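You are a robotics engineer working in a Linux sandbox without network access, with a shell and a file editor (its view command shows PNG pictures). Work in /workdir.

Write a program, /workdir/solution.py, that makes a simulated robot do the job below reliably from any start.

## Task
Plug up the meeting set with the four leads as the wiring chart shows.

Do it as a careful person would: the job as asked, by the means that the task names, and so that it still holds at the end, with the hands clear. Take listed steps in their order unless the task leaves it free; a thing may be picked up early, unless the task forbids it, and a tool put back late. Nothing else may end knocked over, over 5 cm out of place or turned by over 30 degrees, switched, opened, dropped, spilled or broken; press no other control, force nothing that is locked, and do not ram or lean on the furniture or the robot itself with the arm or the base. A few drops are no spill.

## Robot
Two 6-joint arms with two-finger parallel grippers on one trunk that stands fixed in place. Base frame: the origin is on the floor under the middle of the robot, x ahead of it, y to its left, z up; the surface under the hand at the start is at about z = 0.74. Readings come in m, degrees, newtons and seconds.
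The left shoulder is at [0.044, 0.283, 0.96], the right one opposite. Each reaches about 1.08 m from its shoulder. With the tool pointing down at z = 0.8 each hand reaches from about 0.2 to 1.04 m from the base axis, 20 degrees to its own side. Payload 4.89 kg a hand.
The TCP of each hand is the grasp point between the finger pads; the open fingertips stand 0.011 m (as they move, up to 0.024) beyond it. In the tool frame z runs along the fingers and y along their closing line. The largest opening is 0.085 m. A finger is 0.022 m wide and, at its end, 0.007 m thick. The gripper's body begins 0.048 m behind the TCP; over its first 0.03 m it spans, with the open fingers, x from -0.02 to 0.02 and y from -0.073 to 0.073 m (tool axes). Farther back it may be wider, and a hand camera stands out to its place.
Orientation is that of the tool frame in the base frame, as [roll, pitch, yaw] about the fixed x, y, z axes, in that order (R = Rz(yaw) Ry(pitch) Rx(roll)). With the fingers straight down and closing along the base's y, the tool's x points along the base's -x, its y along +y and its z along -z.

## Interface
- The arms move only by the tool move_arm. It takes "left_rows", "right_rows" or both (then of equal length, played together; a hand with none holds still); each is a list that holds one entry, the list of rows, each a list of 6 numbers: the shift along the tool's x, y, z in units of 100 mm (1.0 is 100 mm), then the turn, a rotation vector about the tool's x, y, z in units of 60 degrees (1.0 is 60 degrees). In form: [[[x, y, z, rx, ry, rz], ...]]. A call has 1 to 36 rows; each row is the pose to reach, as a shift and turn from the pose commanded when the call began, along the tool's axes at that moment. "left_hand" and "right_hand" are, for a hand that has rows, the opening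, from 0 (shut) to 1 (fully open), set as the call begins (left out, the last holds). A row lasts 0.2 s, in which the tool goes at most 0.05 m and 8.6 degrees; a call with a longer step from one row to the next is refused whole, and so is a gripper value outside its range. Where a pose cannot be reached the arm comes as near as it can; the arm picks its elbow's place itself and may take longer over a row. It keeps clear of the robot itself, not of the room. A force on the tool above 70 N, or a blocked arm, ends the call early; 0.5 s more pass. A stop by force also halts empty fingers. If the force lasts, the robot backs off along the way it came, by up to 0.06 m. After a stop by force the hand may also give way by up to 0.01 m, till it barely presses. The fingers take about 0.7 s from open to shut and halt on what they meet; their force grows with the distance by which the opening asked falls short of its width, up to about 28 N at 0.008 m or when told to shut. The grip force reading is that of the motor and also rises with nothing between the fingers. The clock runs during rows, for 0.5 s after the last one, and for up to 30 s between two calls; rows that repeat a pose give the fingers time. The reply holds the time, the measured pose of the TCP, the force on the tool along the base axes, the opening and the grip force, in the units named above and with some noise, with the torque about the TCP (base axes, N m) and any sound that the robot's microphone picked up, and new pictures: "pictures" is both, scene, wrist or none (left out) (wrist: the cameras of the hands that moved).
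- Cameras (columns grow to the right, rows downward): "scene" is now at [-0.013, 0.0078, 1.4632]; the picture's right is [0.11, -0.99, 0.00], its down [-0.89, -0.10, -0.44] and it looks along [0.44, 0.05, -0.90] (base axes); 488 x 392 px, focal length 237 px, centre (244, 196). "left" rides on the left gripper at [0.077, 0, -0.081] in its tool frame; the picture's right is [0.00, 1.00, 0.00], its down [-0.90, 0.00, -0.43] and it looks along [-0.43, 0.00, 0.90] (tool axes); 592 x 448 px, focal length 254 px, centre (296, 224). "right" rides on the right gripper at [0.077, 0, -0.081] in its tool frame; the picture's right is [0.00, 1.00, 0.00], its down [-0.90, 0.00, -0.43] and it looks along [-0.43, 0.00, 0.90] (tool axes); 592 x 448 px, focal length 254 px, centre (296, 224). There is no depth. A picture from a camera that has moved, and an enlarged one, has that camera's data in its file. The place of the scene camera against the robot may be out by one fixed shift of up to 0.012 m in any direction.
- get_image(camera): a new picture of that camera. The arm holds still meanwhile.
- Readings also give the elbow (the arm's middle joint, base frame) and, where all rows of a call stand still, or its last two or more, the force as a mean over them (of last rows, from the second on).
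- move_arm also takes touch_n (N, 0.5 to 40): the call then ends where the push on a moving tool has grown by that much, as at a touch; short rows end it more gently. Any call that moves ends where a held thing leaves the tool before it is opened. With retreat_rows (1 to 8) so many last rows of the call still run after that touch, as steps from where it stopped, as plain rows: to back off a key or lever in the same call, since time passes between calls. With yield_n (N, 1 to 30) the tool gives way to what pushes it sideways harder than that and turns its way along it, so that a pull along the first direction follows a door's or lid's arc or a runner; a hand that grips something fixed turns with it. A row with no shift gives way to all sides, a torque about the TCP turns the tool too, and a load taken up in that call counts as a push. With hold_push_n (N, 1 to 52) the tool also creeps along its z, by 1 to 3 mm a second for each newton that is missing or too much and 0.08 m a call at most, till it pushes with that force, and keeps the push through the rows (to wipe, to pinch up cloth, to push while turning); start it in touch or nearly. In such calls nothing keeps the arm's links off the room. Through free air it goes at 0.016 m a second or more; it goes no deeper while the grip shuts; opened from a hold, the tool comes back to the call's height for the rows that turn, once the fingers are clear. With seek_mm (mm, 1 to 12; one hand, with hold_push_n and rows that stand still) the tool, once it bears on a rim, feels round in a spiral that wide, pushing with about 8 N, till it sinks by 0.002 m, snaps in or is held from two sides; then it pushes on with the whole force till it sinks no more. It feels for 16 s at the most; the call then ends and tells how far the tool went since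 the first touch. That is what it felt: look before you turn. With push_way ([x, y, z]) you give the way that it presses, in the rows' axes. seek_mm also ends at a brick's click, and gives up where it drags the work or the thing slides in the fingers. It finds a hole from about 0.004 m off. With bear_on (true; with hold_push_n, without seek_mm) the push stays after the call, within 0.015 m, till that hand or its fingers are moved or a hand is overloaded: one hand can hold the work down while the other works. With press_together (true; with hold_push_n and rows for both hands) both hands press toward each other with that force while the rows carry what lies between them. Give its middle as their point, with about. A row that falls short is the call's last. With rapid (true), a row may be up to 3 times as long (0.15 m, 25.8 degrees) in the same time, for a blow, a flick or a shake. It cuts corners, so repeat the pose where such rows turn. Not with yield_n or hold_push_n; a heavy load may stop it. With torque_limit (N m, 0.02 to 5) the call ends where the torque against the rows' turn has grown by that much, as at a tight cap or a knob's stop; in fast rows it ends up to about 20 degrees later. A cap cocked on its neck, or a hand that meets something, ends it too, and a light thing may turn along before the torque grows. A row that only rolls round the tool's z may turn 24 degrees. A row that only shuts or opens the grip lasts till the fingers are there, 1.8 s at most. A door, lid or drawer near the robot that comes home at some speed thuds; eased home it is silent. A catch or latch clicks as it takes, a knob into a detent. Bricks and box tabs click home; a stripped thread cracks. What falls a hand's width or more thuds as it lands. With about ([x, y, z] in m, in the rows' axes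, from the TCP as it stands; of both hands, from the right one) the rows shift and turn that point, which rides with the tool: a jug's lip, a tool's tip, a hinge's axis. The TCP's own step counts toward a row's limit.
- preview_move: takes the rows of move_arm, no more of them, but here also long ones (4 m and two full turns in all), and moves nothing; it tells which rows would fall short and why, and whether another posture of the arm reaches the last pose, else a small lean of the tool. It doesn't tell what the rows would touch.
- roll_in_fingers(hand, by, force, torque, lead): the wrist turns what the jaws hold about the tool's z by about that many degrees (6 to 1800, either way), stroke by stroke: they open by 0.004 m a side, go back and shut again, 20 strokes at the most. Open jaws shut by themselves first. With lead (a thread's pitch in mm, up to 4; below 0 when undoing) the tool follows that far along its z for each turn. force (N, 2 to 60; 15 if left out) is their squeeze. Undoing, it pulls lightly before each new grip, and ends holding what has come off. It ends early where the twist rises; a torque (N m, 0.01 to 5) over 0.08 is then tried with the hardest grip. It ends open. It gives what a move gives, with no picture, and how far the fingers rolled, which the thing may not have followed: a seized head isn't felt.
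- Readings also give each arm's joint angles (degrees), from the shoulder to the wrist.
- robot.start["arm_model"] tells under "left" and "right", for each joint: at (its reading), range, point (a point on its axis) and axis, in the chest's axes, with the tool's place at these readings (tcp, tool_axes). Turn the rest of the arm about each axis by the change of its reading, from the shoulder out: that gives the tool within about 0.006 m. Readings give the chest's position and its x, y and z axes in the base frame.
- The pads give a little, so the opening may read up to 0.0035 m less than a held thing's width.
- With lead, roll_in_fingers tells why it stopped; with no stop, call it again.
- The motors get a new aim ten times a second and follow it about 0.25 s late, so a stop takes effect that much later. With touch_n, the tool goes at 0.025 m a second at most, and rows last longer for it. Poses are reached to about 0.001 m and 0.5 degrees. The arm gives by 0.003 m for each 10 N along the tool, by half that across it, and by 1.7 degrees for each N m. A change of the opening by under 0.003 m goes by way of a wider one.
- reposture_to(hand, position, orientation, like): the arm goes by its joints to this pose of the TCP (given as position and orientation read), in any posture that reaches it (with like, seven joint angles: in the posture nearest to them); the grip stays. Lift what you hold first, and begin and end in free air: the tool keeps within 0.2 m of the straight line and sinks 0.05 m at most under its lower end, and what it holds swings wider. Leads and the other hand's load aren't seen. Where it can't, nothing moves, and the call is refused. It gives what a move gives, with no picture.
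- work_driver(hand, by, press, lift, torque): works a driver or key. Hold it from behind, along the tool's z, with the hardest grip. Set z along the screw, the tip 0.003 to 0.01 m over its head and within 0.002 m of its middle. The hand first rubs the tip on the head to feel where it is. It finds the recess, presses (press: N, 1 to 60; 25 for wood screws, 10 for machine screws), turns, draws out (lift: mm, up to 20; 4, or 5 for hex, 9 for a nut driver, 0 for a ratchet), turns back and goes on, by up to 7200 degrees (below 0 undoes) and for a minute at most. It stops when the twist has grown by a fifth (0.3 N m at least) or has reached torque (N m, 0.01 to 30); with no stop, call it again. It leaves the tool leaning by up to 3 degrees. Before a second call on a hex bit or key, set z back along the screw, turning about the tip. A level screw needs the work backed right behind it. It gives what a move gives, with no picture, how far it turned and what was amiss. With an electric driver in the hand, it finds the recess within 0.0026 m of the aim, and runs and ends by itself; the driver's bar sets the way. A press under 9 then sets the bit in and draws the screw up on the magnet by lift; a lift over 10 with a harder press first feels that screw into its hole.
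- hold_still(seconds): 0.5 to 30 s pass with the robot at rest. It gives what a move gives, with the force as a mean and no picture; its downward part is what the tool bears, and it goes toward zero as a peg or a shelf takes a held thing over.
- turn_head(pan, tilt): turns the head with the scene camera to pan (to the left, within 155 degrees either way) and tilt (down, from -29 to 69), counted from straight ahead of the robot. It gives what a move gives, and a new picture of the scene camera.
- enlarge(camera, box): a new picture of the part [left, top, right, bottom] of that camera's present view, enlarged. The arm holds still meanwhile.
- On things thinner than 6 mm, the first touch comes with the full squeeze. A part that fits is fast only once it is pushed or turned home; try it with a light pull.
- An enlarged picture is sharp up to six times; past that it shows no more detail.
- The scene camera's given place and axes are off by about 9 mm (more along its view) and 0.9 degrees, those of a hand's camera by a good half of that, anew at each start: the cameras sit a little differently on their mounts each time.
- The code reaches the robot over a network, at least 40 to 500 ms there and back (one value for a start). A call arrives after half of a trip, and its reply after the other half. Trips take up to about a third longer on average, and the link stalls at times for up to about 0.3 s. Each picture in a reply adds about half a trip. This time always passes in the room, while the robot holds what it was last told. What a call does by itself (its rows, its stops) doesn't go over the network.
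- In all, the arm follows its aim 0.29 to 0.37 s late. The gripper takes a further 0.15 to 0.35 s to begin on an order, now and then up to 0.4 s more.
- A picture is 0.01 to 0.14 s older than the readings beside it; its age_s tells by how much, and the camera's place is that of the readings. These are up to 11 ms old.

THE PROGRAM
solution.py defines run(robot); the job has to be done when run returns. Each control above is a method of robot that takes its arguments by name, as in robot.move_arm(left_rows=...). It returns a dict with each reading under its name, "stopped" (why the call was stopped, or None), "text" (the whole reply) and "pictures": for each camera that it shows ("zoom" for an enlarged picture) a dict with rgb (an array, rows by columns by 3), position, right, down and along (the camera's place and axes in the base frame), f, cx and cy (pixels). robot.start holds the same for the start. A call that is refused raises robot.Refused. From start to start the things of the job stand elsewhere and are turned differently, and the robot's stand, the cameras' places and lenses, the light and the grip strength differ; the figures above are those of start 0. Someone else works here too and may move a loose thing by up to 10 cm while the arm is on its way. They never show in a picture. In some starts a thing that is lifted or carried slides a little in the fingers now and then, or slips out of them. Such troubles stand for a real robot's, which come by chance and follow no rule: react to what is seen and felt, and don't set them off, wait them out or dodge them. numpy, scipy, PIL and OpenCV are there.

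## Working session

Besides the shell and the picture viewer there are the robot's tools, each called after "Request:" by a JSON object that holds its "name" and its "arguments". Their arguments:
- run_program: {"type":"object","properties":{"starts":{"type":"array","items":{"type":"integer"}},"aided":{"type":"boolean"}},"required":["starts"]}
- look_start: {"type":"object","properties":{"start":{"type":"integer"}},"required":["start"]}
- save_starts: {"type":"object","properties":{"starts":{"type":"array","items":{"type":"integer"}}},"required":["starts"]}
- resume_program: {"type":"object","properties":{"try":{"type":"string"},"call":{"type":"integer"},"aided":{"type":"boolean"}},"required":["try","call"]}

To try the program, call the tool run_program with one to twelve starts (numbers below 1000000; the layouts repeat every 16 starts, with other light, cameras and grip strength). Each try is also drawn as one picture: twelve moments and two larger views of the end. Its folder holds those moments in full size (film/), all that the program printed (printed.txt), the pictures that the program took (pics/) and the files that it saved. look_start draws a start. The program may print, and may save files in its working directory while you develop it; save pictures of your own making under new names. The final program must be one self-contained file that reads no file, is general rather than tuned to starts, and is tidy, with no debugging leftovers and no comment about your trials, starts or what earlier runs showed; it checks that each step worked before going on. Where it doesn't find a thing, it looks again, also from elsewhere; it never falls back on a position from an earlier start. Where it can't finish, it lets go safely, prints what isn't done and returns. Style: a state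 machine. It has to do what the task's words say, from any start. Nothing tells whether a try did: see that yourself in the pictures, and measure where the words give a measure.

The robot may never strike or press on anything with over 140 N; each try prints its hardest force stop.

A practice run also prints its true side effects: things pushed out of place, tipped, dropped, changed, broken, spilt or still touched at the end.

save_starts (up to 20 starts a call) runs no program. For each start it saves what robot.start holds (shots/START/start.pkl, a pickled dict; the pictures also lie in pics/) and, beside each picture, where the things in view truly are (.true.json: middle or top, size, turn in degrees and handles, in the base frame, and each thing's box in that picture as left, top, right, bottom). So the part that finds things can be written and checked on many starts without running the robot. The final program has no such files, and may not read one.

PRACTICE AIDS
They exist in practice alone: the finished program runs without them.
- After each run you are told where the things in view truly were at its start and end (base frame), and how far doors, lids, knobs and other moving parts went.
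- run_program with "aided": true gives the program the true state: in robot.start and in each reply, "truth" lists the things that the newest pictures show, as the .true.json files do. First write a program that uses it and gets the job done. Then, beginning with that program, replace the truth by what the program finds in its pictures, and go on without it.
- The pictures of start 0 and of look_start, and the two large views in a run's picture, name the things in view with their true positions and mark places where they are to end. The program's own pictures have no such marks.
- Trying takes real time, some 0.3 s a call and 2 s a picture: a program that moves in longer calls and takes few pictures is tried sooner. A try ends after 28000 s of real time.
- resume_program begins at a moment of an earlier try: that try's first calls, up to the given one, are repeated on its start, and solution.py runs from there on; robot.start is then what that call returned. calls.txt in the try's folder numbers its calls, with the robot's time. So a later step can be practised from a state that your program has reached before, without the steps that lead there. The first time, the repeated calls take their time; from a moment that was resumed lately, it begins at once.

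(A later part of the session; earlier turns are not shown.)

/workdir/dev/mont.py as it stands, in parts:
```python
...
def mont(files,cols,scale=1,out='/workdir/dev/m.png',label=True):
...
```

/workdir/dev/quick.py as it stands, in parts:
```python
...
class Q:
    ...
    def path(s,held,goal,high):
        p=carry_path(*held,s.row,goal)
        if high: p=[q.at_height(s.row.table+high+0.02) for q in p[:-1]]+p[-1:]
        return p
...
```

```bash
cd /workdir && cat dev/sim.py && cat dev/tally.sh dev/quick.py dev/maps2.py dev/lib.py
```

```text
"""python3 dev/sim.py NAME SRCDIR seeds... : episodes in my own model"""
import os; os.environ['OMP_NUM_THREADS']=os.environ['OPENBLAS_NUM_THREADS']='1'
import sys,glob,time,shutil,signal; sys.path.insert(0,'/workdir/dev')
from fake import *
cv2.setNumThreads(1)
def episode(job):
    name,code,seed=job; d='/workdir/dev/sim/%s/s%d'%(name,seed); shutil.rmtree(d,ignore_errors=True); os.makedirs(d); os.chdir(d)
    t=time.process_time(); w=make(seed); g={'__name__':'__main__'}; exec(code,g); shortcuts(g,w); exec(open('/workdir/dev/hook.py').read(),g)
    g['_print0']=lambda *a,**k: k and print(*a,**k); g['_save']=lambda *a,**k: None
    r=Fake(w,np.random.default_rng(seed+7),float(os.environ.get('SLIP',0.04))); err=''
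    def late(*a): raise TimeoutError('late')
    signal.signal(signal.SIGALRM,late); signal.alarm(480)
    try: g['run'](r)
    except Exception as e: err=repr(e)
    signal.alarm(0)
    cv2.imwrite('end.jpg',w.top()); J=g['_J']['job']; txt=open('log.txt').read()
    s='%d %s home %d rounds %d troubles %d free %d aside %d pops %d slips %d cpu %.0f steps %d %s'%(seed,'ok' if len(w.seated)==8 else 'FAIL',len(w.seated),J.rounds,J.troubles,txt.count('\nPINCH'),txt.count(' SET_ASIDE '),txt.count('pop'),r.slips,time.process_time()-t,w.steps,err)
    open('result.txt','w').write(s+'\n')
    if len(w.seated)==8 and J.rounds<12 and not os.environ.get('KEEP'):
        for f in sorted(glob.glob('desk*.pkl')): os.remove(f)
    return s
if __name__=='__main__':
    from multiprocessing import Pool
    name,src=sys.argv[1:3]; code=''.join(open(f).read() for f in sorted(glob.glob(src+'/[a-z]_*.py')))
    seeds=[k for a in sys.argv[3:] for k in (range(*map(int,a.split(':'))) if ':' in a else [int(a)])]
    with Pool(int(os.environ.get('J',2)),maxtasksperchild=1) as p:
        for s in p.imap_unordered(episode,[(name,code,k) for k in seeds]): print(s,flush=True)
#!/bin/bash
for n in "$@"; do cat /workdir/dev/sim/$n/s*/result.txt | awk -v n=$n '{k++; ok+=($2=="ok"); r+=$6; t+=$8; f+=$10; a+=$12; p+=$14; c+=$18; clean+=($2=="ok"&&$10==0&&$14==0); if($2!="ok") bad=bad" "$1} END {printf "%s: %d/%d ok, clean %d, rounds %.1f troubles %.1f free %.2f aside %.2f pops %.2f cpu %.0f  failed:%s\n",n,ok,k,clean,r/k,t/k,f/k,a/k,p/k,c/k,bad}'; done
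import os; os.environ['OMP_NUM_THREADS']=os.environ['OPENBLAS_NUM_THREADS']='1'
exec(open('/workdir/dev/lib.py').read())
import fake, world
from fake import Fake, World, PAR, WIRING
NAME={0:'blue0',2:'blue1',1:'yellow0',3:'yellow1',4:'red0',6:'red1',5:'green0',7:'green1'}
class Q:
    def __init__(s,seed):
        s.w=fake.make(seed); s.w.d.time+=5; s.row=Row(s.w.origin.copy(),0.0); s.rig=Rig(Fake(s.w,np.random.default_rng(0))); s.ims=[]; s.shot('start')
    def shot(s,t):
        im=s.w.top(); cv2.putText(im,t,(5,370),0,1.1,(0,255,255),2); s.ims.append(im)
    def plug(s,k):
        p,A=s.w.plug(NAME[k]); return Plug(WIRING[k],p,A if A[2,2]>0 else A*[1,-1,-1])
    def take(s,k):
        rig=s.rig; plug=s.plug(k); h=s.h='left' if plug.place[1]>0 else 'right'; grip=grip_on(plug,15.0,s.row,0.0)
        rig.go(h,grip.shifted(0.15*UP),opening=plug.width+0.007); rig.go(h,grip,stride=0.05); rig.set_fingers(h,0.0)
        return between_fingers(plug,rig.pose(h)),rig.pose(h)
    def let(s,t):
        rig,h=s.rig,s.h; rig.set_fingers(h,rig.opening(h)+0.009); rig.go(h,rig.pose(h).shifted(0.2*UP),PARK[h]); s.shot(t+' '+' '.join(l for l in rig.sounds if 'pop' in l)); rig.sounds=[]
    def path(s,held,goal,high):
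        p=carry_path(*held,s.row,goal)
        if high: p=[q.at_height(s.row.table+high+0.02) for q in p[:-1]]+p[-1:]
        return p
    def seat(s,k,high=0):
        rig=s.rig; held=s.take(k); h=s.h; c=WIRING[k]
        rig.go(h,*s.path(held,plug_at(s.row,k,c,0.02),high),stride=0.02,rest=2)
        held=s.plug(k),rig.pose(h)
        rig.go(h,pose_that_brings(*held,plug_at(s.row,k,c,0.007)),stride=0.01); rig.go(h,pose_that_brings(*held,plug_at(s.row,k,c,-0.015)),stride=0.003,touch=20); s.let('seat %d'%k)
    def aside(s,k,x,y,high=0):
        rig=s.rig; held=s.take(k); h=s.h; o=[j for j in NAME if j!=k and WIRING[j]==WIRING[k]][0]
        place=s.row.to_base([x,y,0]); _,yaw=bent_cable(s.plug(o),place,1 if k<o else -1)
        rig.go(h,*s.path(held,lying(WIRING[k],place,yaw,s.row),high),stride=0.02); s.let('aside %d'%k)
    def whole(s,c,x,y,yaw=0.0,lift=0.25):
        rig=s.rig; cab=s.w.cable(c); m=(cab[5]+cab[6])/2; d=cab[6]-cab[5]; h=s.h='left' if m[1]>0 else 'right'
        a=np.degrees(np.arctan2(d[1],d[0])); a=wrap(a); low=max(s.row.table+FINGER_REACH+0.0008,m[2]+0.0215); grip=Pose(m,a).at_height(low)
        rig.go(h,grip.shifted(0.15*UP),opening=0.016); rig.go(h,grip,stride=0.05); rig.set_fingers(h,0.0)
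        legs=heading(a+90.0); end=Pose(s.row.to_base([x,y,0])-0.16*heading(yaw),yaw-90).at_height(s.row.table+FINGER_REACH+0.004)
        rig.go(h,grip.shifted(0.1*UP),grip.shifted(lift*UP+0.06*legs),stride=0.02); s.shot('lifted')
        rig.go(h,end.shifted(lift*UP+0.08*heading(yaw)),stride=0.02); s.shot('over')
        rig.go(h,end.shifted(0.12*UP+0.04*heading(yaw)),end,stride=0.02); s.let('whole '+c)
def trial(job):
    seed,script=job; q=Q(seed)
    try: exec(script,{k:getattr(q,k) for k in ('seat','aside','whole')})
    except Trouble as e: q.shot(str(e))
    return q.ims
def show(jobs,cols=4):
    from multiprocessing import Pool
    with Pool(2) as p: out=p.map(trial,jobs,1)
    ims=[]
    for o in out: ims+=o[1:]; ims+=[ims[-1]*0]*(-len(ims)%cols)
    mont(ims,cols,0.47*4/cols)
"""python3 dev/maps2.py DIR[:lo[:hi]] ... : small maps, one episode after the other"""
import sys,glob
sys.path.insert(0,'/workdir/dev')
from mont import mont
import cv2,numpy as np
ims=[]
for a in sys.argv[1:]:
    d,*r=a.split(':'); r=[*map(int,r),9999] if r else [0,9999]
    if '/' in d and not d.startswith(('runs','dev','/')): d='/workdir/dev/sim/'+d
    got=[cv2.imread(f) for f in sorted(glob.glob(d+'/map*.jpg')) if r[0]<=int(f[-8:-4])<=r[1]]
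    for im in got: im[-70:-25,:330]=im[-45:,:330].copy()
    ims+=[im[:-25,70:-60] if 0 else np.hstack([im[:-25,:0],im[:-25,:]]) for im in got][:24]
    ims+=[ims[-1]*0]*(-len(ims)%4)
mont(ims,4,0.47)
import sys,glob,time,json,pickle; sys.path.insert(0,'/workdir/dev')
from geo import load
from mont import mont
exec(''.join(open(f).read() for f in sorted(glob.glob('/workdir/src/[a-e]_*.py'))))
np.set_printoptions(suppress=True,linewidth=200,precision=4)
CALS=pickle.load(open('/workdir/dev/cals.pkl','rb'))
DIRS=sorted(glob.glob('/workdir/runs/009_*')+glob.glob('/workdir/runs/010_*'))
def true_plugs(n):
    t=json.load(open('/workdir/shots/%d/pics/000_scene.true.json'%(n%16)))
    t=t if isinstance(t,list) else t.get('things',t)
    return [x for x in t if 'plug' in x['name']]
def overlay(view,plug,scale=1,held=False):
    im=np.ascontiguousarray(view.rgb[:,:,::-1])
    if scale!=1: im=cv2.resize(im,None,fx=scale,fy=scale,interpolation=cv2.INTER_CUBIC)
    pts,_=outline_of(plug,view,held)
    for u,v in view.project(plug.to_base(pts))*scale: cv2.circle(im,(int(u),int(v)),1,(255,0,255),-1)
    u,v=view.project(plug.along(plug.nose))*scale; cv2.circle(im,(int(u),int(v)),3,(255,255,0),1)
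    return im
exec(open('/workdir/src/f_plan.py').read())
import re
def episodes(d):
    """zoom pictures of the hands with the state in which they were taken"""
    fault,rows,wiring=pickle.load(open(d+'/cal.pkl','rb'))
    zs=sorted(glob.glob(d+'/pics/*zoom.png')); out=[]; k=0; state=None; cur=None
    for l in open(d+'/log.txt'):
        if re.match(r'[A-Z_]+ \(t=',l): state=l.split()[0]; cur=None
        m=re.match(r'    #\d+ t\S+ ([lr]) n\d+ \[(.*?)\] \[(.*?)\]',l)
        if m: last=m
        m=re.match(r'    #(\d+) enlarge (\w+)',l)
        if m:
            cur=dict(state=state,file=zs[k],cam=m[2],call=int(m[1]),truth=[],fits=[]); k+=1
            if m[2]!='scene':
                cur['row']=Row(*rows[m[2]]); cur['fault']=fault[m[2]]
                cur['pose']=Pose.from_axes(cur['row'].to_base(np.array(last[2].split(),float)/1000),Rotation.from_euler('xyz',eval(last[3]),degrees=True).as_matrix(),0)
            else: cur['fault']=fault['scene']
            out.append(cur)
        m=re.match(r'      truth \[(.*?)\] yaw (\S+) tilt (\S+)',l)
        if m and cur: cur['truth'].append((np.array(m[1].split(),float),float(m[2]),float(m[3])))
        m=re.match(r'      fit n=\d (\w+) \[(.*?)\] \[(.*?)\] share (\S+)',l)
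        if m and cur: cur['fits'].append((m[1],np.array(m[2].split(),float)/1000,np.array(m[3].split(),float),float(m[4])))
    mean=Row(np.mean([r[0] for r in rows.values()],0),np.mean([r[1] for r in rows.values()]))
    for e in out:
        e['mean']=mean
        e['plugs']=[Plug(c,mean.to_base(p),Rotation.from_euler('ZYX',a,degrees=True).as_matrix()) for c,p,a,_ in e['fits']]
    return out
def view_of(e): return View(load(e['file']),e['fault'])
def desk_of(f):
    views,row,wiring,seated,setbacks,moves=pickle.load(open(f,'rb'))
    d=Desk(Row(*row),wiring); d.seated=set(seated); d.setbacks=setbacks; d.moves=Counter(moves)
    d.update([View(*v) for v in views]); return d
def tint_image(tm):
    im=np.zeros(tm.points.shape[:2]+(3,))
    for c,k in zip(COLOURS,[(255,80,0),(0,255,255),(0,0,255),(0,255,0)]): im+=tm.tints[c][...,None]*k
    return np.ascontiguousarray(np.clip(im,0,255).astype(np.uint8)[::-1,::-1])
def fits_of(d):
    """every logged fit of a run: state, picture file, fault, guess, fitted plug, truth"""
    txt=open(d+'/log.txt').read()
    cal={m[1]:(Row(np.array(eval('['+m[2]+']')),float(m[3])),np.array(m[4].split(),float)) for m in re.finditer(r'   (left|right) Row\(origin=array\(\[(.*?)\]\), yaw=(\S+)\) \[(.*?)\]',txt)}
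    mean=Row(np.mean([r[0].origin for r in cal.values()],0),np.mean([r[0].yaw for r in cal.values()]))
    zs=sorted(glob.glob(d+'/pics/*zoom.png')); k=0; out=[]; state=None; nth=0
    for l in txt.splitlines():
        if re.match(r'[A-Z_]+ \(t=',l): state=l.split()[0]; nth=0
        m=re.match(r'    #(\d+) enlarge (\w+)',l)
        if m: f=zs[k]; k+=1; cam=m[2]; call=int(m[1]); truth=[]
        m=re.match(r'      truth \[(.*?)\] yaw (\S+) tilt (\S+)',l)
        if m: truth.append((mean.to_base(np.array(m[1].split(),float)/1000),float(m[2]),float(m[3])))
        m=re.match(r'      fit (\w+) \[(.*?)\] \[(.*?)\] share (\S+)  change \[(.*?)\] \[(.*?)\]',l)
        if m:
            p=Plug(m[1],mean.to_base(np.array(m[2].split(),float)/1000),Rotation.from_euler('ZYX',np.array(m[3].split(),float),degrees=True).as_matrix())
            ax=p.axes@Rotation.from_rotvec(-np.array(m[6].split(),float),degrees=True).as_matrix()
            g=Plug(m[1],p.place-ax@np.array(m[5].split(),float)/1000,ax)
            t=min(truth,key=lambda t:np.linalg.norm(t[0]-p.place)) if truth else None
            out.append(dict(run=d.split('/')[-1],state=state,nth=nth,call=call,file=f,fault=cal[cam][1],row=cal[cam][0],cam=cam,guess=g,plug=p,share=float(m[4]),truth=t)); nth+=1
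    return out
```

```bash
cd /workdir && sed -n 148,160p src/f_plan.py; python3 dev/maps2.py n1/s0:0:1 2>/dev/null; python3 - <<'E'
import sys,glob,cv2
sys.path.insert(0,'/workdir/dev')
from mont import mont
ims=[]
for s in range(16):
    f=sorted(glob.glob('/workdir/dev/sim/n1/s%d/map*.jpg'%s))[0]
    im=cv2.imread(f); cv2.putText(im,'L%d'%s,(700,370),0,1.2,(0,0,255),3); ims.append(im)
mont(ims,4,0.55)
E
cat dev/sim/n1/s*/result.txt | sort -n
```

```text
    own = np.mean(table.at(table.tints[plug.colour], far) > 0.45)
    return table.cover(near, but=plug.colour) + 2.0 * own, table.cover(top, but=plug.colour)


def tethered(pose, root, length):
    """The pose, brought in so that its fingertips are no farther than this from a point."""
    span = pose.place - FINGER_REACH * UP - root
    level = np.sqrt(max(length ** 2 - span[2] ** 2, 0.0))
    return pose.shifted(span * [1.0, 1.0, 0.0] * min(0.0, level / np.linalg.norm(span[:2]) - 1.0))


def hand_points(pose, opening):
    """Points in and on a hand, with the room between its fingers."""
0 ok home 8 rounds 12 troubles 1 free 1 aside 2 pops 0 slips 1 cpu 58 steps 34400 
1 ok home 8 rounds 14 troubles 2 free 3 aside 1 pops 1 slips 0 cpu 79 steps 38656 
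2 ok home 8 rounds 10 troubles 1 free 0 aside 1 pops 0 slips 1 cpu 78 steps 33799 
3 ok home 8 rounds 10 troubles 0 free 0 aside 2 pops 0 slips 0 cpu 66 steps 30140 
4 ok home 8 rounds 11 troubles 1 free 1 aside 1 pops 0 slips 1 cpu 75 steps 30401 
5 ok home 8 rounds 12 troubles 1 free 0 aside 3 pops 0 slips 1 cpu 71 steps 31052 
6 ok home 8 rounds 16 troubles 2 free 1 aside 3 pops 2 slips 1 cpu 96 steps 41306 
7 ok home 8 rounds 14 troubles 1 free 2 aside 2 pops 1 slips 0 cpu 108 steps 40324 
8 ok home 8 rounds 14 troubles 2 free 2 aside 2 pops 1 slips 1 cpu 100 steps 39609 
9 ok home 8 rounds 33 troubles 9 free 11 aside 1 pops 7 slips 1 cpu 384 steps 89958 
10 ok home 8 rounds 11 troubles 1 free 0 aside 2 pops 0 slips 1 cpu 63 steps 28284 
11 ok home 8 rounds 10 troubles 0 free 0 aside 2 pops 0 slips 0 cpu 76 steps 29985 
12 ok home 8 rounds 15 troubles 2 free 5 aside 0 pops 0 slips 0 cpu 121 steps 41304 
13 ok home 8 rounds 10 troubles 0 free 0 aside 2 pops 0 slips 0 cpu 57 steps 30371 
14 ok home 8 rounds 8 troubles 0 free 0 aside 0 pops 0 slips 0 cpu 61 steps 24437 
15 ok home 8 rounds 10 troubles 0 free 0 aside 2 pops 0 slips 0 cpu 76 steps 28643 
```

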